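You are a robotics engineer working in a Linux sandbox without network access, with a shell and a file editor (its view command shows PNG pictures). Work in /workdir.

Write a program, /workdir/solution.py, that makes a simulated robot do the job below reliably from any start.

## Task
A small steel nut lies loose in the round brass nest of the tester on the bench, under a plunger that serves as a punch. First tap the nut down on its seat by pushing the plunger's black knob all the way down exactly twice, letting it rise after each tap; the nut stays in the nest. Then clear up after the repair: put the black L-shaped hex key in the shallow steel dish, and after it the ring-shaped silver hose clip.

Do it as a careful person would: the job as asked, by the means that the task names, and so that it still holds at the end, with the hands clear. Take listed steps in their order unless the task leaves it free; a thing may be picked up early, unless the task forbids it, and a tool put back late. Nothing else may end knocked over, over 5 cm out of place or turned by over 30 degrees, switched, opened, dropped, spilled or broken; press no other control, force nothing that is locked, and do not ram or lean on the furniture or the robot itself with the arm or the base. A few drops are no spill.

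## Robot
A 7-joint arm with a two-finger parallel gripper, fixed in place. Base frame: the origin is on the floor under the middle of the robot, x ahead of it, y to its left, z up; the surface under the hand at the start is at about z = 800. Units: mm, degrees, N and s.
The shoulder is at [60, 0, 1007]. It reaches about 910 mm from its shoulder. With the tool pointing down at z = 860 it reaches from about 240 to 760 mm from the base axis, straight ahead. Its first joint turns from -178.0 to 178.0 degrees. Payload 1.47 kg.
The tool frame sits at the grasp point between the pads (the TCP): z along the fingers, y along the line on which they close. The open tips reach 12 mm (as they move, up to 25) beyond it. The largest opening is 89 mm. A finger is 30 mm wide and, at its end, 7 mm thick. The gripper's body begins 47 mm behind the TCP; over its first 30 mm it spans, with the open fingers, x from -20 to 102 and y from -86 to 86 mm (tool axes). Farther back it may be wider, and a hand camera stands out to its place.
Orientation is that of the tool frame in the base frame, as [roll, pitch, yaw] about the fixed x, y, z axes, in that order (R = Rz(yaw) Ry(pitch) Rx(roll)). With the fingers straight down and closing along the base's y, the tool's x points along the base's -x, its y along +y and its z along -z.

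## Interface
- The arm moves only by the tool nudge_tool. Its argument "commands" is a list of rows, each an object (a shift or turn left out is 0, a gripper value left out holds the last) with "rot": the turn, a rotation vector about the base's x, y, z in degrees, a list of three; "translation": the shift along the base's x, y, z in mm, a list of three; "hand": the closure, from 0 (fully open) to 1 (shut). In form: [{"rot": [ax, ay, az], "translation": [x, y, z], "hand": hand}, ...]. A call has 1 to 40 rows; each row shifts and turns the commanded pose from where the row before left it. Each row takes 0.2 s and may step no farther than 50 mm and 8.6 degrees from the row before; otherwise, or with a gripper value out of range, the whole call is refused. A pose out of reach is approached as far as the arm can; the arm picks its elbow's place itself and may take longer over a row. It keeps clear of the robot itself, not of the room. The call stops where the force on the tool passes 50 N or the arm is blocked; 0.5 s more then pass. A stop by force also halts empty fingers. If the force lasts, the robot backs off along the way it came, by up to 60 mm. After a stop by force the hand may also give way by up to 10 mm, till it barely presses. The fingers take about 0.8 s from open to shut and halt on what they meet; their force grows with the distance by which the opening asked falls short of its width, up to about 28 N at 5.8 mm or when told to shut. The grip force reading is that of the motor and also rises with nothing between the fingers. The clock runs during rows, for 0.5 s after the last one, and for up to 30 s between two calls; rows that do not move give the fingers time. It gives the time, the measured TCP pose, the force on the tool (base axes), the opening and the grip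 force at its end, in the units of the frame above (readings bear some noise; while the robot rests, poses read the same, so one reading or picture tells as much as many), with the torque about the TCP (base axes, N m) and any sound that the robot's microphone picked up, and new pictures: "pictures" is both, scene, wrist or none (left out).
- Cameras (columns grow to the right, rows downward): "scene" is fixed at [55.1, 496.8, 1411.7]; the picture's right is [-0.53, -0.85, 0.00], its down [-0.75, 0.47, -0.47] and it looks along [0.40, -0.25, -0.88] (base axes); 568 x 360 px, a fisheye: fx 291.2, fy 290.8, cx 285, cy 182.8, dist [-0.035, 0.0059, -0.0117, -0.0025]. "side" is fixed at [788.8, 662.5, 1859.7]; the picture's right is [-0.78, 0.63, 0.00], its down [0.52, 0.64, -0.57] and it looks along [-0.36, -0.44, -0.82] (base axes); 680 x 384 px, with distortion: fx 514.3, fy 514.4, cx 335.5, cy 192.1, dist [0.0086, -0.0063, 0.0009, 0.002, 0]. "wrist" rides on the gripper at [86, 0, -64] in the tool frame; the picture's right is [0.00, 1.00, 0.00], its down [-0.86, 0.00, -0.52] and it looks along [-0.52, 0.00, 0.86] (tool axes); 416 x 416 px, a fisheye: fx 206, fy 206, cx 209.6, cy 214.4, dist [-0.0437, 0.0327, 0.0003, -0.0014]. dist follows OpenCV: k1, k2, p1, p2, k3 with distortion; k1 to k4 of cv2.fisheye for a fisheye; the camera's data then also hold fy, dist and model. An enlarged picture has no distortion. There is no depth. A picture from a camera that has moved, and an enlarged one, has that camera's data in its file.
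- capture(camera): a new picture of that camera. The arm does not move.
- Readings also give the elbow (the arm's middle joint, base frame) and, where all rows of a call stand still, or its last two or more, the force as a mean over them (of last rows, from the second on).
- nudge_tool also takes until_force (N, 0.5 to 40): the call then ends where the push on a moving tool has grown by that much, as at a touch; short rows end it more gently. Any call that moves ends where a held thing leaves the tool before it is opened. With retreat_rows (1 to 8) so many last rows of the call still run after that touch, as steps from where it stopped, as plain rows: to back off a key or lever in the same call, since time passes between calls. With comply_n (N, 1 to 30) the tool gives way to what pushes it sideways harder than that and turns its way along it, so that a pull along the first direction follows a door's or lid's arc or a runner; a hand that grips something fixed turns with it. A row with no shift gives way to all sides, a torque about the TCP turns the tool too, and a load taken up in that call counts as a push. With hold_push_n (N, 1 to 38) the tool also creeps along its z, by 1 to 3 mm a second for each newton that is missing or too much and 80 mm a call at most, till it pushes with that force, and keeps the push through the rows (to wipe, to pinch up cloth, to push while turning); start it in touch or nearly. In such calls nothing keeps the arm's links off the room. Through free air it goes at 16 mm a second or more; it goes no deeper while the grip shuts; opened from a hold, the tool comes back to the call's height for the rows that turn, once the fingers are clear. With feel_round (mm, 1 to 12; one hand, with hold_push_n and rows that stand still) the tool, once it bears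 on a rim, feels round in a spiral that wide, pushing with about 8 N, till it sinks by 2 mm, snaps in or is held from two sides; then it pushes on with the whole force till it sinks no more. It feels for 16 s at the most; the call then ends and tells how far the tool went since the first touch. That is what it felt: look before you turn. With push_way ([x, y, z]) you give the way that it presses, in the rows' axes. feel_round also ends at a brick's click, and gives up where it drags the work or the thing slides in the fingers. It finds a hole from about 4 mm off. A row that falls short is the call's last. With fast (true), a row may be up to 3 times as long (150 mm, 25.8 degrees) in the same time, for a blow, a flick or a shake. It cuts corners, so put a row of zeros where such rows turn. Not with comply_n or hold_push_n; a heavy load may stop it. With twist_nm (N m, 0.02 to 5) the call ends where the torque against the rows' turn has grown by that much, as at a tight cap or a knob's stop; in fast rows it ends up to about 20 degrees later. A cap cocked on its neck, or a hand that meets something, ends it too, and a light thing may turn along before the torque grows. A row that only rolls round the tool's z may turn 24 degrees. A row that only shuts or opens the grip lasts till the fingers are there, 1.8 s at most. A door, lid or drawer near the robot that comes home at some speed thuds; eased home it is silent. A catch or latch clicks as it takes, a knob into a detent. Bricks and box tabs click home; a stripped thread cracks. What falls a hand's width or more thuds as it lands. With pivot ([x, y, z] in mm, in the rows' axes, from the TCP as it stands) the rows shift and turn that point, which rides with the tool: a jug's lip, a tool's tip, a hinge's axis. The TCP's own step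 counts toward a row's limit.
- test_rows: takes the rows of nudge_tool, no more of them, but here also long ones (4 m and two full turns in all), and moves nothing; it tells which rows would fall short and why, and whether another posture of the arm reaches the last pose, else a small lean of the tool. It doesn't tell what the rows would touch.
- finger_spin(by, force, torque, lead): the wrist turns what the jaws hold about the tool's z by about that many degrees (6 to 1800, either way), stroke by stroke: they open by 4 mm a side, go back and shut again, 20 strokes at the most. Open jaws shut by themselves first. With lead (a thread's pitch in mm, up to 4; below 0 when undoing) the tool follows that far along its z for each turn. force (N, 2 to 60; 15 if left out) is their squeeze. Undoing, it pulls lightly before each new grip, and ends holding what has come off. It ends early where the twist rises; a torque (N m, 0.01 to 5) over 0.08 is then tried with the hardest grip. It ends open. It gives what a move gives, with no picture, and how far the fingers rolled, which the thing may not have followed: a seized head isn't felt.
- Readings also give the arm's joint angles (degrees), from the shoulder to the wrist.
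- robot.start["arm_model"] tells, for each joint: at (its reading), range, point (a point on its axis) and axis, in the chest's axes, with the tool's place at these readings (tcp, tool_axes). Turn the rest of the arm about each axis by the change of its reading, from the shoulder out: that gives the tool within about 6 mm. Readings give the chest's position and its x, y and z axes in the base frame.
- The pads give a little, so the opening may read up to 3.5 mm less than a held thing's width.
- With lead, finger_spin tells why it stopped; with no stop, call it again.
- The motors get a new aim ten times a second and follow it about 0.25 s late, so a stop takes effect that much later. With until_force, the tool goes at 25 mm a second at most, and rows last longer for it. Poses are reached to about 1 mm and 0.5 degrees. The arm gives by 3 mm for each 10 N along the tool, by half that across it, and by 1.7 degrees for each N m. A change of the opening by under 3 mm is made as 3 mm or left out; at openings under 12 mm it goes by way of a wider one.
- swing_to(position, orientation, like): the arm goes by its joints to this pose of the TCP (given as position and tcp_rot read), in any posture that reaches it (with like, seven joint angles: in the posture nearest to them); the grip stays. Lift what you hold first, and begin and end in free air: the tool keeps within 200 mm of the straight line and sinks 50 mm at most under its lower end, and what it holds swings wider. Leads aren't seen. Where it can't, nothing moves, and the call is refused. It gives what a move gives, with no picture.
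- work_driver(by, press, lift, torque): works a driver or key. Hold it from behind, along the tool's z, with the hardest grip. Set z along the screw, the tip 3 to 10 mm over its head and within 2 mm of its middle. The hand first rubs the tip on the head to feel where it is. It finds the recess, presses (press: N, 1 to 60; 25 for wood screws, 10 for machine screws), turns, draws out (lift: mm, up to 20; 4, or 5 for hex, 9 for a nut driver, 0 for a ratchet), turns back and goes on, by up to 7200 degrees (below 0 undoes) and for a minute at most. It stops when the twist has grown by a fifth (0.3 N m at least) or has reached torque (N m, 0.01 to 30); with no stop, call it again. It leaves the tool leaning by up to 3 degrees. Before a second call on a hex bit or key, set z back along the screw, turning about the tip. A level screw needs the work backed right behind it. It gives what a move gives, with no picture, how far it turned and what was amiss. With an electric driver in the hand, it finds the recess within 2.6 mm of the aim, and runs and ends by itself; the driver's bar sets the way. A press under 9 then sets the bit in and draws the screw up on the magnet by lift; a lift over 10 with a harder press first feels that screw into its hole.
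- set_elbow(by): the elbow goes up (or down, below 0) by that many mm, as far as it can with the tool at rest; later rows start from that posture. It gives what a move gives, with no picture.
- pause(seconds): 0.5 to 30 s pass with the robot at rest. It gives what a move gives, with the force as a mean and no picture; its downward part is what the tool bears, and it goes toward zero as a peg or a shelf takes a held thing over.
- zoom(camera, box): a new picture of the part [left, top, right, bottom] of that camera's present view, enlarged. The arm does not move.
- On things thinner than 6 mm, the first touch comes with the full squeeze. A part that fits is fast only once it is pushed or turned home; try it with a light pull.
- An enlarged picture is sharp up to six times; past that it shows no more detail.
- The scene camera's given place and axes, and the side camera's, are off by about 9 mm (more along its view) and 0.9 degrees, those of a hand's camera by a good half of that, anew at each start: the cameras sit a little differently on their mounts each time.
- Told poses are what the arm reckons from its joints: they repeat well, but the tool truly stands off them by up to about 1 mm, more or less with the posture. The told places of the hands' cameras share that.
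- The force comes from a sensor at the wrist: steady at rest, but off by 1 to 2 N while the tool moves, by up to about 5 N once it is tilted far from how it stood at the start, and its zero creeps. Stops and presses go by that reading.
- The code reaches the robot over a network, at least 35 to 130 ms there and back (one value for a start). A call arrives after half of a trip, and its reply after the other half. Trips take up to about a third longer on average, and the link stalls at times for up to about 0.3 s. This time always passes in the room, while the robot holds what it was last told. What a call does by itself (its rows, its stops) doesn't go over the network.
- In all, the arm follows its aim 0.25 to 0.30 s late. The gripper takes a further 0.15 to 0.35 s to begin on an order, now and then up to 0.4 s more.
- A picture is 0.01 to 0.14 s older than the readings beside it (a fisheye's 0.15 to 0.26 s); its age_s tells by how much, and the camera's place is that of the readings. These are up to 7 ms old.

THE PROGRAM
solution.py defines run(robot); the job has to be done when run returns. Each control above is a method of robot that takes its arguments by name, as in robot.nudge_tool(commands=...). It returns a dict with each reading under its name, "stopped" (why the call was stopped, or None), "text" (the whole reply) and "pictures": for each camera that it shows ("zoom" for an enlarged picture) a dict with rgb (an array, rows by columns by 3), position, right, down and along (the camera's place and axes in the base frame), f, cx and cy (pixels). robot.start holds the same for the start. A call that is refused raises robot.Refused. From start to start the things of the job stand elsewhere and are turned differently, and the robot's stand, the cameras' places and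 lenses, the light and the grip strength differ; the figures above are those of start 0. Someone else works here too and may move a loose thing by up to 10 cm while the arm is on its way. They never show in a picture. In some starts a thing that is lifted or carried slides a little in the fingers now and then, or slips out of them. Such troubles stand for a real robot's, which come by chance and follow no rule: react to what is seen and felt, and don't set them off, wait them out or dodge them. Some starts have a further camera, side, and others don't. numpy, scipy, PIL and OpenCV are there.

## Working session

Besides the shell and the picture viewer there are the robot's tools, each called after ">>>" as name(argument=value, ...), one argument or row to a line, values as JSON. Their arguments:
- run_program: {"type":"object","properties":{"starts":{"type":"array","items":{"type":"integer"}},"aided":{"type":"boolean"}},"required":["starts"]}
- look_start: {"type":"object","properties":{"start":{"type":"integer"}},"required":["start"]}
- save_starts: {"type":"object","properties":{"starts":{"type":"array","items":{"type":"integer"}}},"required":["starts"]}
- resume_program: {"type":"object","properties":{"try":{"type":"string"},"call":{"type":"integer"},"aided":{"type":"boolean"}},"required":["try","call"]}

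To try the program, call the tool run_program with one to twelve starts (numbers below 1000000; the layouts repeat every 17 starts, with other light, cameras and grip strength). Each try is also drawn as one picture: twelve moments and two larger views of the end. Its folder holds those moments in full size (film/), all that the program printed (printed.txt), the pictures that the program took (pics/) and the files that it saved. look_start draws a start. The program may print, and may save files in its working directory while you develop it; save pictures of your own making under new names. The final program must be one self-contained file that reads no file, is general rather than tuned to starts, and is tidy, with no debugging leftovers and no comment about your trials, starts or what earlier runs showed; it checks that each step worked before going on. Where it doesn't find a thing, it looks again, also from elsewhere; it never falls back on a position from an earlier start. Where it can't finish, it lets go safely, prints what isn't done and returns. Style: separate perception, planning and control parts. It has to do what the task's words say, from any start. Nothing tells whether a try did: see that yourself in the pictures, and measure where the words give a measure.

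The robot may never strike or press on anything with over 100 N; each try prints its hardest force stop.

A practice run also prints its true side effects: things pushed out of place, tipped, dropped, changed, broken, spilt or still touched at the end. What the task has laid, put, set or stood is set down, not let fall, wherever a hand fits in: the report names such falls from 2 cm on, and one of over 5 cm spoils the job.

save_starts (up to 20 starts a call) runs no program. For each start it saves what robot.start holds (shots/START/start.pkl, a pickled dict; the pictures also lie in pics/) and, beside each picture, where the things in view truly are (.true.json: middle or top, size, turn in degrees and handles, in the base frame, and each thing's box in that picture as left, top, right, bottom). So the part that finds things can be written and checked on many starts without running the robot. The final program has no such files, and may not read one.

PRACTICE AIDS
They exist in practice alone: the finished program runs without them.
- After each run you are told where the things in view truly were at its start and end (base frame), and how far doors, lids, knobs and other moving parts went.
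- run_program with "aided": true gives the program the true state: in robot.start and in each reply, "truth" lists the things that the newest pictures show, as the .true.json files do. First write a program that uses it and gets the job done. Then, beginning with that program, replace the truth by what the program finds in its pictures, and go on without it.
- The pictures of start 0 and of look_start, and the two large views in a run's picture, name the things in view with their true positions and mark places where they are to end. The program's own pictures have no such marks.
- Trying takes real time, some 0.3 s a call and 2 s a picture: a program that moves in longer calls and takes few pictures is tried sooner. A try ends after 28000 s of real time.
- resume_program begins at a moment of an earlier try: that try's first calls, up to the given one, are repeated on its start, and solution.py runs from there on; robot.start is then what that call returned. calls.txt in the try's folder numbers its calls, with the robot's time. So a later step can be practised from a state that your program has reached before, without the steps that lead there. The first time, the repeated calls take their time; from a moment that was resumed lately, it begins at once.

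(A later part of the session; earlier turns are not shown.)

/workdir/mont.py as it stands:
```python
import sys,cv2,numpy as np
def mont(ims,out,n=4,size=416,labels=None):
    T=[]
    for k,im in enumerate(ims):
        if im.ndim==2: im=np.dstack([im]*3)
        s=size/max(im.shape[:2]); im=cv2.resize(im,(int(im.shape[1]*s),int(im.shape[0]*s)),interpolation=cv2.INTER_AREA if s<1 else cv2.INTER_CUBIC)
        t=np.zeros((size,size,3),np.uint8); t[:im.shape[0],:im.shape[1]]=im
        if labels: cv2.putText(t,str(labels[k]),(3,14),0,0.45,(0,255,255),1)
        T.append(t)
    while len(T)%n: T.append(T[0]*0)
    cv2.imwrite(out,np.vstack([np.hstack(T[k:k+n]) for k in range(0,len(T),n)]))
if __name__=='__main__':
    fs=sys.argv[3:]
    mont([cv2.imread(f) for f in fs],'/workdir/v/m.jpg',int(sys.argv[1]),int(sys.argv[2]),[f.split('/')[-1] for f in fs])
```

View /workdir/v/m.jpg

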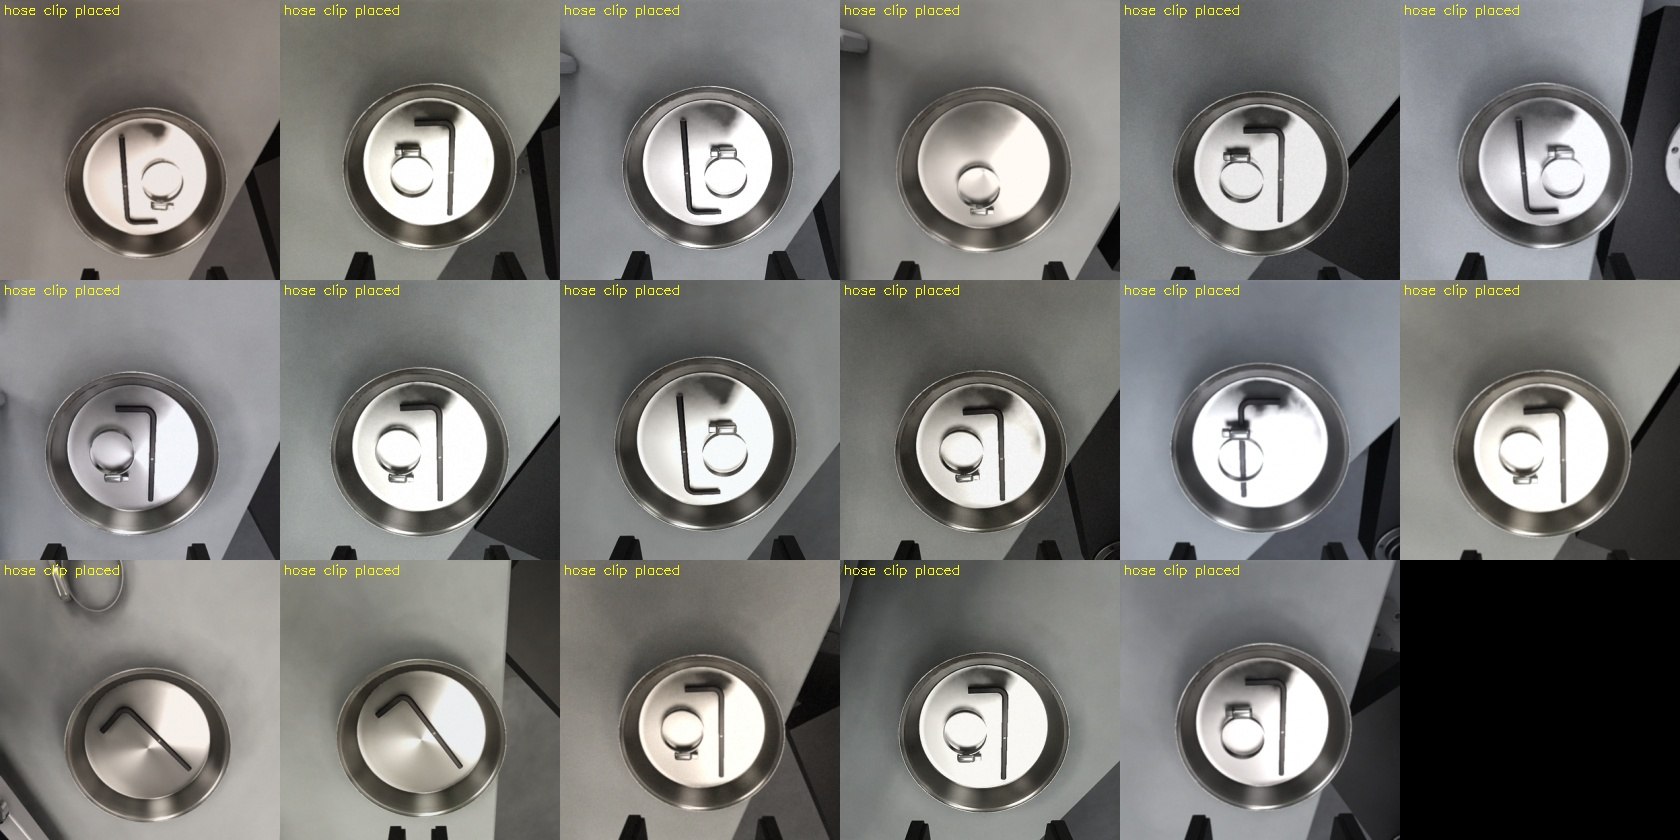

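```bash
cd /workdir && ls && cat src/a_base.py
```

```text
collect.py
collect2.py
ev1.py
ev2.py
head.py
mont.py
pics
runs
shots
solution.py
src
start0
util.py
v
"""Tap the nut twice with the tester's plunger, then put the hex key and the hose clip in the dish.

The file has four parts: perception (pictures to places), planning (places to hand poses),
control (hand poses to robot calls) and the job, which joins them and checks every step.
Lengths are in mm, angles in degrees and forces in N, in the base frame unless noted.
"""
from dataclasses import dataclass, replace

import cv2
import numpy as np
from scipy import ndimage, optimize
from scipy.spatial.transform import Rotation

# The room and the things; heights are above the bench.
BENCH_Z = 800.0
KNOB_RADIUS, KNOB_TOP, KNOB_THICK = 23.0, 288.0, 14.0
NEST_RADIUS, NEST_TOP = 29.0, 52.0
PLUNGER_TRAVEL = 62.0
KEY_LONG, KEY_SHORT, KEY_THICK = 92.0, 33.0, 5.5
CLIP_RADIUS, CLIP_HEIGHT, CLIP_SCREW_REACH = 20.5, 12.0, 29.0
DISH_RADIUS, DISH_HEIGHT = 73.0, 42.0
DISH_FLOOR_RADIUS, DISH_FLOOR = 62.0, 14.0

# The robot.
SHOULDER = np.array([60.0, 0.0])
FULL_OPENING = 89.0
TIP_REACH = 25.0
FINGER_HALF_WIDTH = 15.0


def heading(angle):
    """Level unit vectors for the given angles."""
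    angle = np.radians(angle)
    return np.stack([np.cos(angle), np.sin(angle)], axis=-1)


def angle_of(vector):
    return float(np.degrees(np.arctan2(vector[1], vector[0])))


def wrap(angle):
    return (angle + 180.0) % 360.0 - 180.0


def turned(points, angle):
    """Level points turned about the origin."""
    return np.asarray(points, float) @ np.array([heading(angle), heading(angle + 90.0)])


def above(xy, height):
    """Points in space at a height above the bench."""
    xy = np.asarray(xy, float)
    return np.concatenate([xy, np.full(xy.shape[:-1] + (1,), BENCH_Z + height)], axis=-1)


def bearing(xy):
    """The direction in which the arm reaches out to a place."""
    return angle_of(np.asarray(xy)[:2] - SHOULDER)


def distance(a, b):
    return float(np.linalg.norm(np.asarray(a) - np.asarray(b)))


def tool_axes(yaw, lean=0.0):
    """The tool's axes with the camera's side toward yaw and the fingers leaning that way."""
    return Rotation.from_euler("xyz", [180.0, -lean, yaw], degrees=True).as_matrix()


def axes_of(reading):
    return Rotation.from_euler("xyz", reading["tcp_rot"], degrees=True).as_matrix()


# ------------------------------------------------------------------------------------------------
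# Perception
# ------------------------------------------------------------------------------------------------

class Grid:
    """A square of cells on a level plane; columns run along x and rows along y."""

    def __init__(self, centre, reach, cell):
        half = int(round(reach / cell))
        self.cell = cell
        self.origin = np.asarray(centre, float) - half * cell
        steps = np.arange(2 * half + 1) * cell
        self.xy = self.origin + np.stack(np.meshgrid(steps, steps), axis=-1)

    def read(self, image, xy):
        """The image's values at the given places."""
        at = (np.asarray(xy, float) - self.origin) / self.cell
        return ndimage.map_coordinates(image, [at[..., 1], at[..., 0]], order=1, mode="nearest")


class View:
    """A picture of the hand camera with the tool's pose at which it was taken."""

    def __init__(self, picture, tcp, axes):
        self.picture = picture
        self.tcp, self.tool = np.asarray(tcp, float), axes
        self.eye = np.asarray(picture["position"], float)
        self.axes = np.array([picture["right"], picture["down"], picture["along"]], float).T
        self.rgb = picture["rgb"].astype(np.float32)

    def carried_to(self, tcp, axes):
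        """The same camera as it stands with the tool at another pose."""
        turn = axes @ self.tool.T
        picture = dict(self.picture, position=tcp + turn @ (self.eye - self.tcp))
        picture["right"], picture["down"], picture["along"] = (turn @ self.axes).T
        return View(picture, tcp, axes)

    def project(self, points):
        """The columns and rows at which points show."""
        lens = self.picture
        x, y, z = np.moveaxis((points - self.eye) @ self.axes, -1, 0)
        if lens.get("model") == "fisheye":
            radius = np.hypot(x, y) + 1e-9
            angle = np.arctan2(radius, z)
            scale = angle * np.polyval([*lens["dist"][::-1], 1.0], angle ** 2) / radius
        else:
            scale = 1.0 / np.maximum(z, 1e-3)
        return lens["cx"] + lens["f"] * x * scale, lens["cy"] + lens.get("fy", lens["f"]) * y * scale

    def shows(self, points):
        """Which points are in the picture and on the near side of the fingers."""
        column, row = self.project(points)
        rows, columns = self.rgb.shape[:2]
        rays = points - self.eye
        in_lens = rays @ self.axes[:, 2] > np.cos(np.radians(57.0)) * np.linalg.norm(rays, axis=-1)
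        finger_edge = self.tcp + self.tool @ [FINGER_HALF_WIDTH + 6.0, 0.0, TIP_REACH + 4.0]
        past_fingers = rays @ np.cross(self.tool[:, 1], finger_edge - self.eye) > 0
        framed = (column > 1) & (column < columns - 2) & (row > 1) & (row < rows - 2)
        return framed & in_lens & past_fingers

    def colours(self, points):
        """The colours seen toward a two-dimensional array of points."""
        column, row = self.project(points)
        return cv2.remap(self.rgb, column.astype(np.float32), row.astype(np.float32),
                         cv2.INTER_LINEAR, borderMode=cv2.BORDER_REPLICATE)

    def plan(self, grid, height):
        """The picture laid on a level plane, and the cells that it covers."""
        points = above(grid.xy, height)
        return self.colours(points), self.shows(points)
```

```bash
cd /workdir && cat src/b_perc.py
```

```text
@dataclass(frozen=True)
class Dish:
    centre: np.ndarray
    score: float

    def holds(self, thing):
        return np.linalg.norm(thing.outline() - self.centre, axis=1).max() < DISH_RADIUS - 2.0


@dataclass(frozen=True)
class Key:
    """The long arm runs from the corner toward yaw, the short one to its left (1) or right (-1)."""
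    corner: np.ndarray
    yaw: float
    side: int
    score: float = 0.0

    @property
    def centre(self):
        """The middle of the smallest circle round the key."""
        return self.at([KEY_LONG / 2, KEY_SHORT / 2])

    def at(self, points):
        return self.corner + turned(np.multiply(points, [1.0, self.side]), self.yaw)

    def outline(self):
        return self.at([[x, 0.0] for x in np.linspace(0.0, KEY_LONG, 20)]
                       + [[0.0, y] for y in np.linspace(5.0, KEY_SHORT, 7)])


@dataclass(frozen=True)
class Clip:
    """A ring with its screw housing toward yaw."""
    centre: np.ndarray
    yaw: float
    score: float = 0.0

    def outline(self):
        screw = [[CLIP_SCREW_REACH - 1.0, y] for y in (-13.0, -6.0, 0.0, 6.0, 13.0)]
        ring = CLIP_RADIUS * heading(np.arange(0.0, 360.0, 20.0))
        return self.centre + turned(np.vstack([ring, screw]), self.yaw)


def smooth(image, sigma):
    return cv2.GaussianBlur(image, (0, 0), sigma)


def lightness(colours):
    """Logarithmic brightness, whose differences do not depend on the exposure."""
    return np.log(colours.mean(axis=-1) + 20.0)


def blackness(shades):
    """1 for black and 0 for light colours, which are given as shares of white."""
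    return np.clip((0.7 - shades.max(axis=-1)) / 0.3, 0.0, 1.0)


def slopes(image):
    return cv2.Sobel(image, cv2.CV_32F, 1, 0) / 8.0, cv2.Sobel(image, cv2.CV_32F, 0, 1) / 8.0


def band_mean(image, grid, inner, outer, weight=None):
    """For each cell, the image's mean over the ring between two radii round it."""
    x, y = np.moveaxis(Grid((0.0, 0.0), outer + grid.cell, grid.cell).xy, -1, 0)
    radius = np.hypot(x, y)
    kernel = np.clip(np.minimum(radius - inner, outer - radius) / grid.cell + 0.5, 0.0, 1.0)
    kernel /= kernel.sum()
    if weight is not None:
        kernel *= weight(2.0 * np.arctan2(y, x))
    return cv2.filter2D(image.astype(np.float32), -1, kernel, borderType=cv2.BORDER_CONSTANT)


def peaks(score, grid, spacing, least, count):
    """The places and values of the highest separate peaks."""
    size = 2 * int(spacing / grid.cell) + 1
    tops = (score >= ndimage.maximum_filter(score, size)) & (score > least)
    order = np.argsort(-score[tops])[:count]
    return [(xy, float(value)) for xy, value in zip(grid.xy[tops][order], score[tops][order])]


class Edges:
    """Edge strength (0 to 1) and direction of a view laid on a level plane."""

    def __init__(self, view, grid, height, faint):
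        colours, self.seen = view.plan(grid, height)
        dx, dy = slopes(smooth(lightness(colours), 0.8))
        scale = self.seen / (dx * dx + dy * dy + faint * faint)
        self.grid = grid
        self.strength = (dx * dx + dy * dy) * scale
        self.cos2, self.sin2 = (dx * dx - dy * dy) * scale, 2.0 * dx * dy * scale

    def circle(self, radius, slack, least_seen):
        """For each cell, how well (up to 1) the edges follow a circle round it."""
        band = (self.grid, radius - slack, radius + slack)
        along = band_mean(self.cos2, *band, np.cos) + band_mean(self.sin2, *band, np.sin)
        return along / np.maximum(band_mean(self.seen, *band), least_seen)


def knob_candidates(views):
    """Places where a dark disc stands straight over a brass ring, the likeliest first."""
    grid = Grid(SHOULDER, 900.0, 3.0)
    total, votes = np.zeros(grid.xy.shape[:2]), np.zeros(grid.xy.shape[:2])
    for view in views:
        colours, seen = view.plan(grid, KNOB_TOP - KNOB_THICK / 2)
        white = np.percentile(colours[seen], 75, axis=0)
        disc = band_mean(blackness(colours / white), grid, -grid.cell, KNOB_RADIUS - 5.0)
        colours, nest_seen = view.plan(grid, NEST_TOP)
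        red, green, blue = np.moveaxis(colours / white, -1, 0)
        brass = (red > 1.3 * blue + 0.03) & (green > 1.12 * blue) & (red > green) & (green > 0.6 * red)
        ring = (band_mean(brass, grid, 0.7 * NEST_RADIUS, NEST_RADIUS)
                - band_mean(brass, grid, 1.3 * NEST_RADIUS, 1.7 * NEST_RADIUS))
        seat = band_mean(blackness(colours / white), grid, 0.3 * NEST_RADIUS, 0.6 * NEST_RADIUS)
        usable = ndimage.minimum_filter(seen & nest_seen, 9)
        total += usable * np.clip(ring, 0.0, 1.0) * seat * ndimage.maximum_filter(disc, 7)
        votes += usable
    return [above(xy, KNOB_TOP) for xy, _ in peaks(total / (votes + 0.3), grid, 40.0, 0.12, 3)]


def knob_in(view, guess):
    """The middle of the knob's top from a view straight above it, or None.

    The rim's middle gives the direction and its apparent size the range.
    """
    height = guess[2] - BENCH_Z
    grid = Grid(guess[:2], 70.0, 1.0)
    light = lightness(view.colours(above(grid.xy, height)))
    contrast = (band_mean(light, grid, KNOB_RADIUS + 2.0, KNOB_RADIUS + 7.0)
                - band_mean(light, grid, -1.0, KNOB_RADIUS - 2.0))
    found = peaks(contrast, grid, 20.0, 0.5, 1)
    if not found:
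        return None
    circle = np.append(found[0][0], KNOB_RADIUS)
    spokes, radii = heading(np.arange(0.0, 360.0, 3.0)), np.arange(0.0, 36.0, 0.1)
    for _ in range(2):
        rays = above(circle[:2] + spokes[:, None] * radii[:, None], height)
        grey = ndimage.gaussian_filter1d(view.colours(rays).mean(axis=-1), 3.0, axis=1)
        leaves_black = np.argmax(grey > 1.5 * np.median(grey[:, radii < 10.0]) + 12.0, axis=1)
        near = np.abs(np.arange(len(radii)) - leaves_black[:, None]) < 10
        rim = circle[:2] + spokes * radii[np.argmax(np.gradient(grey, axis=1) * near, axis=1), None]
        fit = optimize.least_squares(lambda c: np.linalg.norm(rim - c[:2], axis=1) - c[2], circle,
                                     loss="cauchy", f_scale=0.3)
        circle = fit.x
    if np.mean(np.abs(fit.fun) < 0.7) < 0.6 or abs(circle[2] / KNOB_RADIUS - 1.0) > 0.25:
        return None
    return view.eye + (above(circle[:2], height) - view.eye) * KNOB_RADIUS / circle[2]


@dataclass(frozen=True)
class Mount:
    """How the hand camera truly sits, as a shift and a turn from its given pose, in tool axes."""
    shift: tuple = (0.0, 0.0, 0.0)
    turn: tuple = (0.0, 0.0, 0.0)

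    def pose(self, view):
        turn = Rotation.from_rotvec(view.tool @ self.turn, degrees=True).as_matrix()
        return view.eye + view.tool @ self.shift, turn @ view.axes

    def corrected(self, view):
        eye, axes = self.pose(view)
        picture = dict(view.picture, position=eye, right=axes[:, 0], down=axes[:, 1], along=axes[:, 2])
        return View(picture, view.tcp, view.tool)


def fit_mount(sightings):
    """The mount and the knob's place that make (view, knob) sightings agree, and the worst misfit."""
    def misfits(values):
        mount, errors = Mount(values[:3], values[3:6]), []
        for view, knob in sightings:
            eye, axes = mount.pose(view)
            errors.append(eye + axes @ view.axes.T @ (knob - view.eye) - values[6:])
        return np.array(errors)

    def cost(values):
        return np.concatenate([(misfits(values) / [0.3, 0.3, 0.6]).ravel(), values[:3] / 5.0, values[3:6] / 0.5])

    start = np.concatenate([np.zeros(6), np.mean([knob for _, knob in sightings], axis=0)])
    values = optimize.least_squares(cost, start, loss="soft_l1", f_scale=2.0).x
    return Mount(values[:3], values[3:6]), values[6:], np.linalg.norm(misfits(values), axis=1).max()


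def dishes_in(view, grid):
    """Places where both the dish's rim and the edge of its floor show."""
    slack = 1.5 * grid.cell
    rim = Edges(view, grid, DISH_HEIGHT, 0.02).circle(DISH_RADIUS, slack, 0.4)
    floor = Edges(view, grid, DISH_FLOOR, 0.03).circle(DISH_FLOOR_RADIUS, slack, 0.4)
    return [Dish(xy, score) for xy, score in peaks((rim + floor) / 2, grid, 40.0, 0.2, 3)]


class KeyMatcher:
    """Rates how well a key's pose fits a dark, thin L in a view."""
    LONG = np.array([[x, 0.0] for x in np.linspace(8.0, KEY_LONG - 2.0, 24)])
    SHORT = np.array([[0.0, y] for y in np.linspace(9.0, KEY_SHORT - 2.0, 8)])
    BEYOND = np.array([[x, 0.0] for x in (-12.0, -8.0, KEY_LONG + 3.0, KEY_LONG + 6.0, KEY_LONG + 10.0)])
    FLANK = 6.0

    def __init__(self, view, grid, height):
        colours, seen = view.plan(grid, height)
        self.grid = grid
        self.light = smooth(lightness(colours), max(0.5, 1.0 / grid.cell))
        self.seen = seen.astype(np.float32)

    def darkness(self, key, points, across):
        """How much darker (up to 1) the points are than their flanks."""
        places = key.at(points + self.FLANK * np.multiply.outer([0.0, -1.0, 1.0], across)[:, None])
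        middle, left, right = self.grid.read(self.light, places)
        depth = 0.75 * np.minimum(left, right) + 0.25 * np.maximum(left, right) - middle
        return np.tanh(depth / 0.5) * self.grid.read(self.seen, places[0])

    def rated(self, key):
        long_arm = self.darkness(key, self.LONG, [0.0, 1.0]).mean()
        short_arm = self.darkness(key, self.SHORT, [1.0, 0.0]).mean()
        beyond = np.maximum(self.darkness(key, self.BEYOND, [0.0, 1.0]), 0.0).mean()
        score = 0.45 * long_arm + 0.2 * short_arm + 0.35 * min(long_arm, short_arm) - 0.5 * beyond
        return replace(key, score=float(score))

    def bars(self, count):
        """The middles and directions of the plainest dark bars as long as the long arm."""
        size = 2 * int(round(self.FLANK / self.grid.cell)) + 1
        thin = cv2.morphologyEx(self.light, cv2.MORPH_BLACKHAT,
                                cv2.getStructuringElement(cv2.MORPH_ELLIPSE, (size, size)))
        thin = np.tanh(thin / 0.5) * self.seen
        offsets, yaws, fits = Grid((0.0, 0.0), KEY_LONG / 2 + 5.0, self.grid.cell).xy, np.arange(0, 180, 4), []
        for yaw in yaws:
            along, across = np.moveaxis(np.abs(turned(offsets, -yaw)), -1, 0)
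            core = (along < KEY_LONG / 2) * np.exp(-(across / 2.5) ** 2)
            flanks = (along < KEY_LONG / 2) * np.exp(-((across - 10.0) / 4.0) ** 2)
            fits.append(cv2.filter2D(thin, -1, core / core.sum() - flanks / flanks.sum()))
        return [(xy, yaws[np.argmax([self.grid.read(fit, xy[None]) for fit in fits])])
                for xy, _ in peaks(np.max(fits, axis=0), self.grid, 10.0, 0.1, count)]

    def refined(self, key):
        def moved(step):
            return self.rated(replace(key, corner=key.at(step[:2]), yaw=key.yaw + step[2]))

        simplex = np.vstack([np.zeros(3), np.diag([3.0, 1.5, 2.0])])
        options = {"initial_simplex": simplex, "xatol": 0.1, "fatol": 1e-3}
        return moved(optimize.minimize(lambda step: -moved(step).score, simplex[0],
                                       method="Nelder-Mead", options=options).x)


def keys_in(view, grid, level=0.0):
    """Poses of an L-shaped key lying on a level, either face up, the likeliest first."""
    matcher, keys = KeyMatcher(view, grid, level + KEY_THICK / 2), []
    for middle, direction in matcher.bars(8):
        guesses = [matcher.rated(Key(middle - (KEY_LONG / 2 + slide) * heading(yaw), yaw, side))
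                   for yaw in (direction, direction + 180.0) for side in (1, -1) for slide in range(-15, 16, 3)]
        keys.append(matcher.refined(max(guesses, key=lambda key: key.score)))
    return sorted(keys, key=lambda key: -key.score)


def clips_in(view, grid, level=0.0):
    """Poses of a thin, empty ring lying on a level, the likeliest first."""
    top = Edges(view, grid, level + CLIP_HEIGHT, 0.012)
    foot = Edges(view, grid, level, 0.012)
    bold = Edges(view, grid, level + CLIP_HEIGHT / 2, 0.04)
    slack = max(1.5, 1.5 * grid.cell)
    ring = 0.6 * top.circle(CLIP_RADIUS, slack, 0.9) + 0.4 * foot.circle(CLIP_RADIUS, slack, 0.9)
    filled = band_mean(bold.strength, grid, -grid.cell, CLIP_RADIUS - 7.0)
    yaws, clips = np.arange(0.0, 360.0, 5.0), []
    for centre, score in peaks(ring, grid, 15.0, 0.15, 30):
        spokes = centre + heading(yaws)[:, None] * np.arange(CLIP_RADIUS + 4.0, CLIP_SCREW_REACH + 1.0)[:, None]
        busy = ndimage.uniform_filter1d(grid.read(bold.strength, spokes).mean(axis=1), 11, mode="wrap")
        busy = ndimage.gaussian_filter1d(busy, 2.0, mode="wrap")
        round_it = centre + heading(yaws)[:, None] * np.arange(CLIP_SCREW_REACH + 4.0, 44.0, 2.0)[:, None]
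        crowded = np.percentile(grid.read(bold.strength, round_it).max(axis=1), 35)
        clips.append(Clip(centre, yaws[np.argmax(busy)], score - grid.read(filled, centre[None])[0] - crowded))
    return sorted(clips, key=lambda clip: -clip.score)


def bare_bench(view, grid, things):
    """The cells that show bare bench: the plain patches on which the (centre, radius) things lie."""
    colours, seen = view.plan(grid, 0.0)
    dx, dy = slopes(smooth(np.log(colours + 20.0), 1.0))
    steep = np.hypot(dx, dy).max(axis=-1) / grid.cell
    disc = cv2.getStructuringElement(cv2.MORPH_ELLIPSE, (13, 13))
    plain = cv2.medianBlur(((steep < 0.009) & seen).astype(np.uint8), 3)
    patches, _ = ndimage.label(cv2.erode(plain, disc))
    bare = np.zeros_like(plain)
    for centre, radius in things:
        gap = np.linalg.norm(grid.xy - centre, axis=-1) - radius
        surround = (gap > 20.0) & (gap < 60.0)
        labels = patches[surround & (patches > 0)]
        if seen[surround].mean() > 0.6 and labels.size:
            brightness = np.bincount(labels, colours[surround & (patches > 0)].mean(axis=-1) ** 3)
            bare |= patches == np.argmax(brightness)
    return cv2.dilate(bare, disc) > 0
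```

```bash
cd /workdir && cat util.py && cat head.py && cat collect2.py | sed -n 1,400p
```

```text
import pickle,glob,numpy as np,cv2
from mont import mont
def load(d): return pickle.load(open(f'/workdir/runs/{d}/log.pkl','rb'))
def show(E,n=4,size=416): mont([e['pic']['rgb'][:,:,::-1] for e in E],'/workdir/v/m.jpg',n,size,[e['tag'] for e in E])
import os,types
def lib():
    m=types.ModuleType('sol'); import sys; sys.modules['sol']=m
    exec(compile('\n'.join(open(f).read() for f in sorted(glob.glob('/workdir/src/*.py'))),'sol','exec'),m.__dict__); return m
S=lib()
RUNS=[f'006_start{i}' for i in range(9)]+[f'007_start{i}' for i in range(9,17)]
def view(e): return S.View(e['pic'],e['state']['position'],S.axes_of(e['state']))
def u8(x): return np.clip(x,0,255).astype(np.uint8)
def out(ims,n=4,size=416,labels=None): mont([u8(i)[...,::-1] if i.ndim==3 else u8(i) for i in ims],'/workdir/v/m.jpg',n,size,labels)
def tr(e,n): return np.array(e['truth'][n]['centre'])
import numpy as np, pickle
from scipy.spatial.transform import Rotation as Rot
def Rm(rpy): return Rot.from_euler('xyz',rpy,degrees=True).as_matrix()
def rpy(R): return Rot.from_matrix(R).as_euler('xyz',degrees=True).tolist()
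def down(yaw,tilt=0): return Rm([0,0,yaw])@Rm([0,-tilt,0])@Rm([180,0,0])
def U(a): return np.array([np.cos(np.radians(a)),np.sin(np.radians(a)),0])
wrap=lambda a:(a+180)%360-180
LOG=[]; T={}
def proj(c,P):
    d=np.asarray(P,float)-c['position'];x,y,z=d@c['right'],d@c['down'],d@c['along']
    r=np.hypot(x,y)+1e-9;t=np.arctan2(r,z);k=c['dist'];t=t*(1+k[0]*t**2+k[1]*t**4+k[2]*t**6+k[3]*t**8)
    return c['cx']+c['f']*t*x/r,c['cy']+c['fy']*t*y/r
class A:
    def __init__(s,r):
        s.r=r; s.s=r.start; s.up(r.start,'start'); s.sync()
        c=r.start['pictures']['wrist']; s.c=dict(c); s.c['position']=s.R.T@(c['position']-s.p)
        for k in ('right','down','along'): s.c[k]=s.R.T@c[k]
    def sync(s): s.p=np.array(s.s['position']); s.R=Rm(s.s['tcp_rot'])
    def up(s,o,tag=''):
        if 'position' in o: s.s=o
        tr=o.get('truth') or []
        if isinstance(tr,dict): tr=tr['things']
        if o.get('pictures'):
            for t in tr: T[t['name']]=t
            LOG.append(dict(tag=tag,pic=o['pictures'].get('zoom') or o['pictures'].get('wrist'),state={k:v for k,v in s.s.items() if k not in('pictures','truth')},truth=dict(T)))
        return o
    def cap(s,tag): s.up(s.r.capture(camera='wrist'),tag)
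    def zoom(s,P,rad,tag):
        Q=np.array([np.array(P)+rad*U(a) for a in range(0,360,30)])
        u,v=proj(s.c,(Q-s.s['position'])@Rm(s.s['tcp_rot']))
        h=min(max(np.ptp(u),np.ptp(v))/2,150);cu=np.clip((u.max()+u.min())/2,h,415-h);cv=np.clip((v.max()+v.min())/2,h,415-h)
        s.up(s.r.zoom(camera='wrist',box=[int(cu-h),int(cv-h),int(cu+h),int(cv+h)]),tag)
    def go(s,p,R=None,hand=None,step=40,v=False,**k):
        R=s.R if R is None else R; p=np.array(p,float)
        d=p-s.p; w=Rot.from_matrix(R@s.R.T).as_rotvec(degrees=True)
        n=int(min(38,max(1,np.ceil(np.linalg.norm(d)/step),np.ceil(np.linalg.norm(w)/8))))
        row={'translation':(d/n).tolist(),'rot':(w/n).tolist()}
        if hand is not None: row['hand']=hand
        o=s.up(s.r.nudge_tool(commands=[row]*n+[{}],**k))
        s.p,s.R=p,R
        if v or o['stopped'] or np.linalg.norm(p-o['position'])>3: print('go',np.round(p,1),o['time_s'],o['position'],o['tcp_rot'],o['wrist_force'],o['grip_width'],(o['stopped'] or '')[:140],o['joint angles'],[ (k,o[k]) for k in o if 'sound' in k or 'heard' in k])
        if not o['stopped'] and np.linalg.norm(p-o['position'])>3: print(o['text'][-400:])
        if o['stopped']: s.sync()
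        return o
    def hand(s,w):
        o=s.up(s.r.nudge_tool(commands=[{'hand':float(np.clip(1-w/89,0,1))}]));print('hand',w,o['time_s'],o['grip_width'],o['grasp_force'],o['wrist_force'],o['position'])
def run(robot):
    a=A(robot)
    try: job(a,robot)
    finally: pickle.dump(LOG,open('log.pkl','wb'))
import numpy as np, pickle
from scipy.spatial.transform import Rotation as Rot
def Rm(rpy): return Rot.from_euler('xyz',rpy,degrees=True).as_matrix()
def rpy(R): return Rot.from_matrix(R).as_euler('xyz',degrees=True).tolist()
def down(yaw,tilt=0): return Rm([0,0,yaw])@Rm([0,-tilt,0])@Rm([180,0,0])
def U(a): return np.array([np.cos(np.radians(a)),np.sin(np.radians(a)),0])
wrap=lambda a:(a+180)%360-180
LOG=[]; T={}
def proj(c,P):
    d=np.asarray(P,float)-c['position'];x,y,z=d@c['right'],d@c['down'],d@c['along']
    r=np.hypot(x,y)+1e-9;t=np.arctan2(r,z);k=c['dist'];t=t*(1+k[0]*t**2+k[1]*t**4+k[2]*t**6+k[3]*t**8)
    return c['cx']+c['f']*t*x/r,c['cy']+c['fy']*t*y/r
class A:
    def __init__(s,r):
        s.r=r; s.s=r.start; s.up(r.start,'start'); s.sync()
        c=r.start['pictures']['wrist']; s.c=dict(c); s.c['position']=s.R.T@(c['position']-s.p)
        for k in ('right','down','along'): s.c[k]=s.R.T@c[k]
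    def sync(s): s.p=np.array(s.s['position']); s.R=Rm(s.s['tcp_rot'])
    def up(s,o,tag=''):
        if 'position' in o: s.s=o
        tr=o.get('truth') or []
        if isinstance(tr,dict): tr=tr['things']
        if o.get('pictures'):
            for t in tr: T[t['name']]=t
            LOG.append(dict(tag=tag,pic=o['pictures'].get('zoom') or o['pictures'].get('wrist'),state={k:v for k,v in s.s.items() if k not in('pictures','truth')},truth=dict(T)))
        return o
    def cap(s,tag): s.up(s.r.capture(camera='wrist'),tag)
    def zoom(s,P,rad,tag):
        Q=np.array([np.array(P)+rad*U(a) for a in range(0,360,30)])
        u,v=proj(s.c,(Q-s.s['position'])@Rm(s.s['tcp_rot']))
        h=min(max(np.ptp(u),np.ptp(v))/2,150);cu=np.clip((u.max()+u.min())/2,h,415-h);cv=np.clip((v.max()+v.min())/2,h,415-h)
        s.up(s.r.zoom(camera='wrist',box=[int(cu-h),int(cv-h),int(cu+h),int(cv+h)]),tag)
    def go(s,p,R=None,hand=None,step=40,v=False,**k):
        R=s.R if R is None else R; p=np.array(p,float)
        d=p-s.p; w=Rot.from_matrix(R@s.R.T).as_rotvec(degrees=True)
        n=int(min(38,max(1,np.ceil(np.linalg.norm(d)/step),np.ceil(np.linalg.norm(w)/8))))
        row={'translation':(d/n).tolist(),'rot':(w/n).tolist()}
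        if hand is not None: row['hand']=hand
        o=s.up(s.r.nudge_tool(commands=[row]*n+[{}],**k))
        s.p,s.R=p,R
        if v or o['stopped'] or np.linalg.norm(p-o['position'])>3: print('go',np.round(p,1),o['time_s'],o['position'],o['tcp_rot'],o['wrist_force'],o['grip_width'],o['grasp_force'],(o['stopped'] or '')[:45],o['joint angles'],[ (k,o[k]) for k in o if 'sound' in k or 'heard' in k])
        if not o['stopped'] and np.linalg.norm(p-o['position'])>3: print(o['text'][-400:])
        if o['stopped']:
            s.p=np.array(o['position'])
            if 'measured' in o['stopped']: s.sync()
        return o
    def hand(s,w):
        o=s.up(s.r.nudge_tool(commands=[{'hand':float(np.clip(1-w/89,0,1))}]));print('hand',w,o['time_s'],o['grip_width'],o['grasp_force'],o['wrist_force'],o['position'])
def run(robot):
    a=A(robot)
    try: job(a,robot)
    finally: pickle.dump(LOG,open('log.pkl','wb'))
def job(a,robot):
    az=lambda p: np.degrees(np.arctan2(p[1],p[0]-60))
    S=np.array([60,0,0.])
    a.up(robot.swing_to(position=(S+U(35)*430+[0,0,1270]).tolist(),orientation=rpy(down(35,45)),like=[35,-20,0,100,0,50,0]));a.sync()
    for z in (35,0,-35):
        a.go(S+U(z)*430+[0,0,1270],down(z,45),v=True);a.cap('ksurvey')
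    k=np.array(T['tester plunger']['handles'][0]); A0=az(k); u=U(A0)
    a.go(k+[0,0,100]-u*110,down(A0,45));a.zoom(k,70,'knob0')
    a.go(k+[0,0,70]-u*40,down(A0,45));a.zoom(k,50,'knob1')
    a.hand(0)
    a.go(k+[0,0,45]-u*7)
    for i in range(2):
        a.go(k+[0,0,-20]-u*7,step=8,v=True)
        while a.s['wrist_force'][2]<13: a.go(a.p-[0,0,7],v=True)
        a.go(k+[0,0,45]-u*7,step=10,v=True)
    a.go(k+[0,0,100]-u*110,hand=0)
    for z in (-40,0,40,80):
        a.go(S+U(z)*340+[0,0,1180],down(z));a.cap('survey');a.zoom(S+U(z)*380+[0,0,800],250,'surveyz')
    for n in ['hex key','hose clip']:
      for attempt in range(4):
        c=np.array(T[n]['centre']);y=T[n]['yaw']
        a.go([c[0],c[1],1000],down(az(c)));a.zoom(c,120,n+' first')
        for rep in range(3):
            c=np.array(T[n]['centre']);y=T[n]['yaw']
            g=c+U(y)*5-U(y+90)*15.5*(1 if T[n]['tilt']<90 else -1) if n=='hex key' else c
            if n=='hose clip': y+=90
            if abs(wrap(y-az(c)+30))>90: y+=180
            w=30 if n=='hex key' else 64
            a.go([g[0],g[1],1000 if rep==0 else 920],down(y),hand=1-w/89)
            a.go([g[0],g[1],920],v=True);a.zoom(c,80,n+' close');a.cap(n+' closefull')
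            if np.linalg.norm(c-T[n]['centre'])<3: break
            print('MOVED',c,T[n])
        a.go([g[0],g[1],850])
        a.go([g[0],g[1],812],until_force=3,step=3)
        a.go(a.p+[0,0,-2.5 if n=='hex key' else 4]);a.cap(n+' down')
        if np.linalg.norm(c-T[n]['centre'])>3: print('MOVED',c,T[n])
        a.hand(0);z0=a.p[2]
        a.go(a.p+[0,0,49],step=12,v=True);a.cap(n+' held');print(T[n])
        if a.s['grip_width']<5.5: a.go(a.p+[0,0,100],hand=0);continue
        d=np.array(T['steel parts dish']['centre'])
        off=Rm([0,0,az(d)-90-y])@(a.p-T[n]['centre'])
        if n=='hose clip': off+=U(T['hex key']['yaw']+90)*18
        t=d+off;t[2]=a.p[2]
        a.go(t,down(az(d)-90),step=20,v=True);a.cap(n+' overdish');print(T[n],T['steel parts dish'])
        if a.s['grip_width']<5.5: a.go(a.p+[0,0,100],hand=0);a.cap('lost');continue
        t=np.array(T['steel parts dish']['centre'])+off;t[2]=a.p[2];a.go(t)
        a.go(t-[0,0,55],until_force=3,step=3,v=True)
        a.hand(a.s['grip_width']+12)
        a.go(a.p+[0,0,60],step=15);a.go([d[0],d[1],980]);a.zoom(d,110,n+' placed');print(T[n])
        break
    print(' '*2000+'.')
```

```bash
cd /workdir && cat ev1.py ev2.py mont.py; ls runs | head -50; python3 mont.py 3 560 $(for i in 0 1 3 7 12 14; do ls shots/$i/pics/*scene*.png | head -1; done)
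```

```text
from util import *
import time
np.set_printoptions(precision=1,suppress=True)
def split(c,t,tol):
    good=[x for x in c if S.distance(x.centre,t[:2])<tol];bad=[x for x in c if S.distance(x.centre,t[:2])>=tol+25]
    return max([x.score for x in good],default=0),max([x.score for x in bad],default=0)
PK=[];_p=S.peaks
def pk(s,g,sp,l,c):
    PK.append([round(x[1],2) for x in _p(s,g,sp,0,2)]);return _p(s,g,sp,l,c)
S.peaks=pk
for r in RUNS:
    PK.clear()
    L=load(r);t0=time.time()
    k=np.array(L[4]['truth']['tester plunger']['handles'][0])
    c=S.knob_candidates([view(e) for e in L if e['tag']=='ksurvey'])
    kk=S.knob_in(view(L[5]),k)
    s=f'{r[4:]} knob {c[0]-k} {PK[0]} {None if kk is None else kk-k} '
    for n,f in (('steel parts dish',S.dishes_in),('hex key',S.keys_in),('hose clip',S.clips_in)):
        c=[]
        for e in L:
            if e['tag']=='survey':
                v=view(e);c+=f(v,S.Grid(v.eye[:2],380,2));t=tr(e,n)
        s+=' %s %.2f/%.2f'%(n[-4:],*split(c,t,20))
    print(s,round(time.time()-t0,1))
from util import *
import collections
np.set_printoptions(precision=2,suppress=True,linewidth=200)
def split(c,t,tol):
    good=[x for x in c if S.distance(x.centre,t[:2])<tol];bad=[x for x in c if S.distance(x.centre,t[:2])>=tol+10]
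    return max([x.score for x in good],default=0),max([x.score for x in bad],default=0)
R=collections.defaultdict(list)
for r in RUNS:
    for e in load(r):
        t=e['tag'];v=view(e)
        if t.endswith(('first','close','placed')):
            n=t.rsplit(' ',1)[0];lv=14*(tr(e,n)[2]>812)
            f=S.keys_in if n=='hex key' else S.clips_in
            R[t].append(split(f(v,S.Grid(tr(e,n)[:2],120,0.7),lv),tr(e,n),14))
        if t.endswith(('placed','overdish')):
            n='steel parts dish'
            if S.distance(v.tcp[:2],tr(e,n)[:2])<40: R['dish '+t].append(split(S.dishes_in(v,S.Grid(tr(e,n)[:2],150,1.5)),tr(e,n),14))
for k,v in R.items():
    v=np.array(v);print(k,'\n  good',np.sort(v[:,0]),'\n  bad',np.sort(v[:,1])[-6:])
import sys,cv2,numpy as np
def mont(ims,out,n=4,size=416,labels=None):
    T=[]
    for k,im in enumerate(ims):
        if im.ndim==2: im=np.dstack([im]*3)
        s=size/max(im.shape[:2]); im=cv2.resize(im,(int(im.shape[1]*s),int(im.shape[0]*s)),interpolation=cv2.INTER_AREA if s<1 else cv2.INTER_CUBIC)
        t=np.zeros((size,size,3),np.uint8); t[:im.shape[0],:im.shape[1]]=im
        if labels: cv2.putText(t,str(labels[k]),(3,14),0,0.45,(0,255,255),1)
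        T.append(t)
    while len(T)%n: T.append(T[0]*0)
    cv2.imwrite(out,np.vstack([np.hstack(T[k:k+n]) for k in range(0,len(T),n)]))
if __name__=='__main__':
    fs=sys.argv[3:]
    mont([cv2.imread(f) for f in fs],'/workdir/v/m.jpg',int(sys.argv[1]),int(sys.argv[2]),[f.split('/')[-1] for f in fs])
002_start0
003_start0
003_start7
004_start7
005_start10
005_start3
005_start7
005_start9
006_start0
006_start1
006_start2
006_start3
006_start4
006_start5
006_start6
006_start7
006_start8
007_start10
007_start11
007_start12
007_start13
007_start14
007_start15
007_start16
007_start9
```

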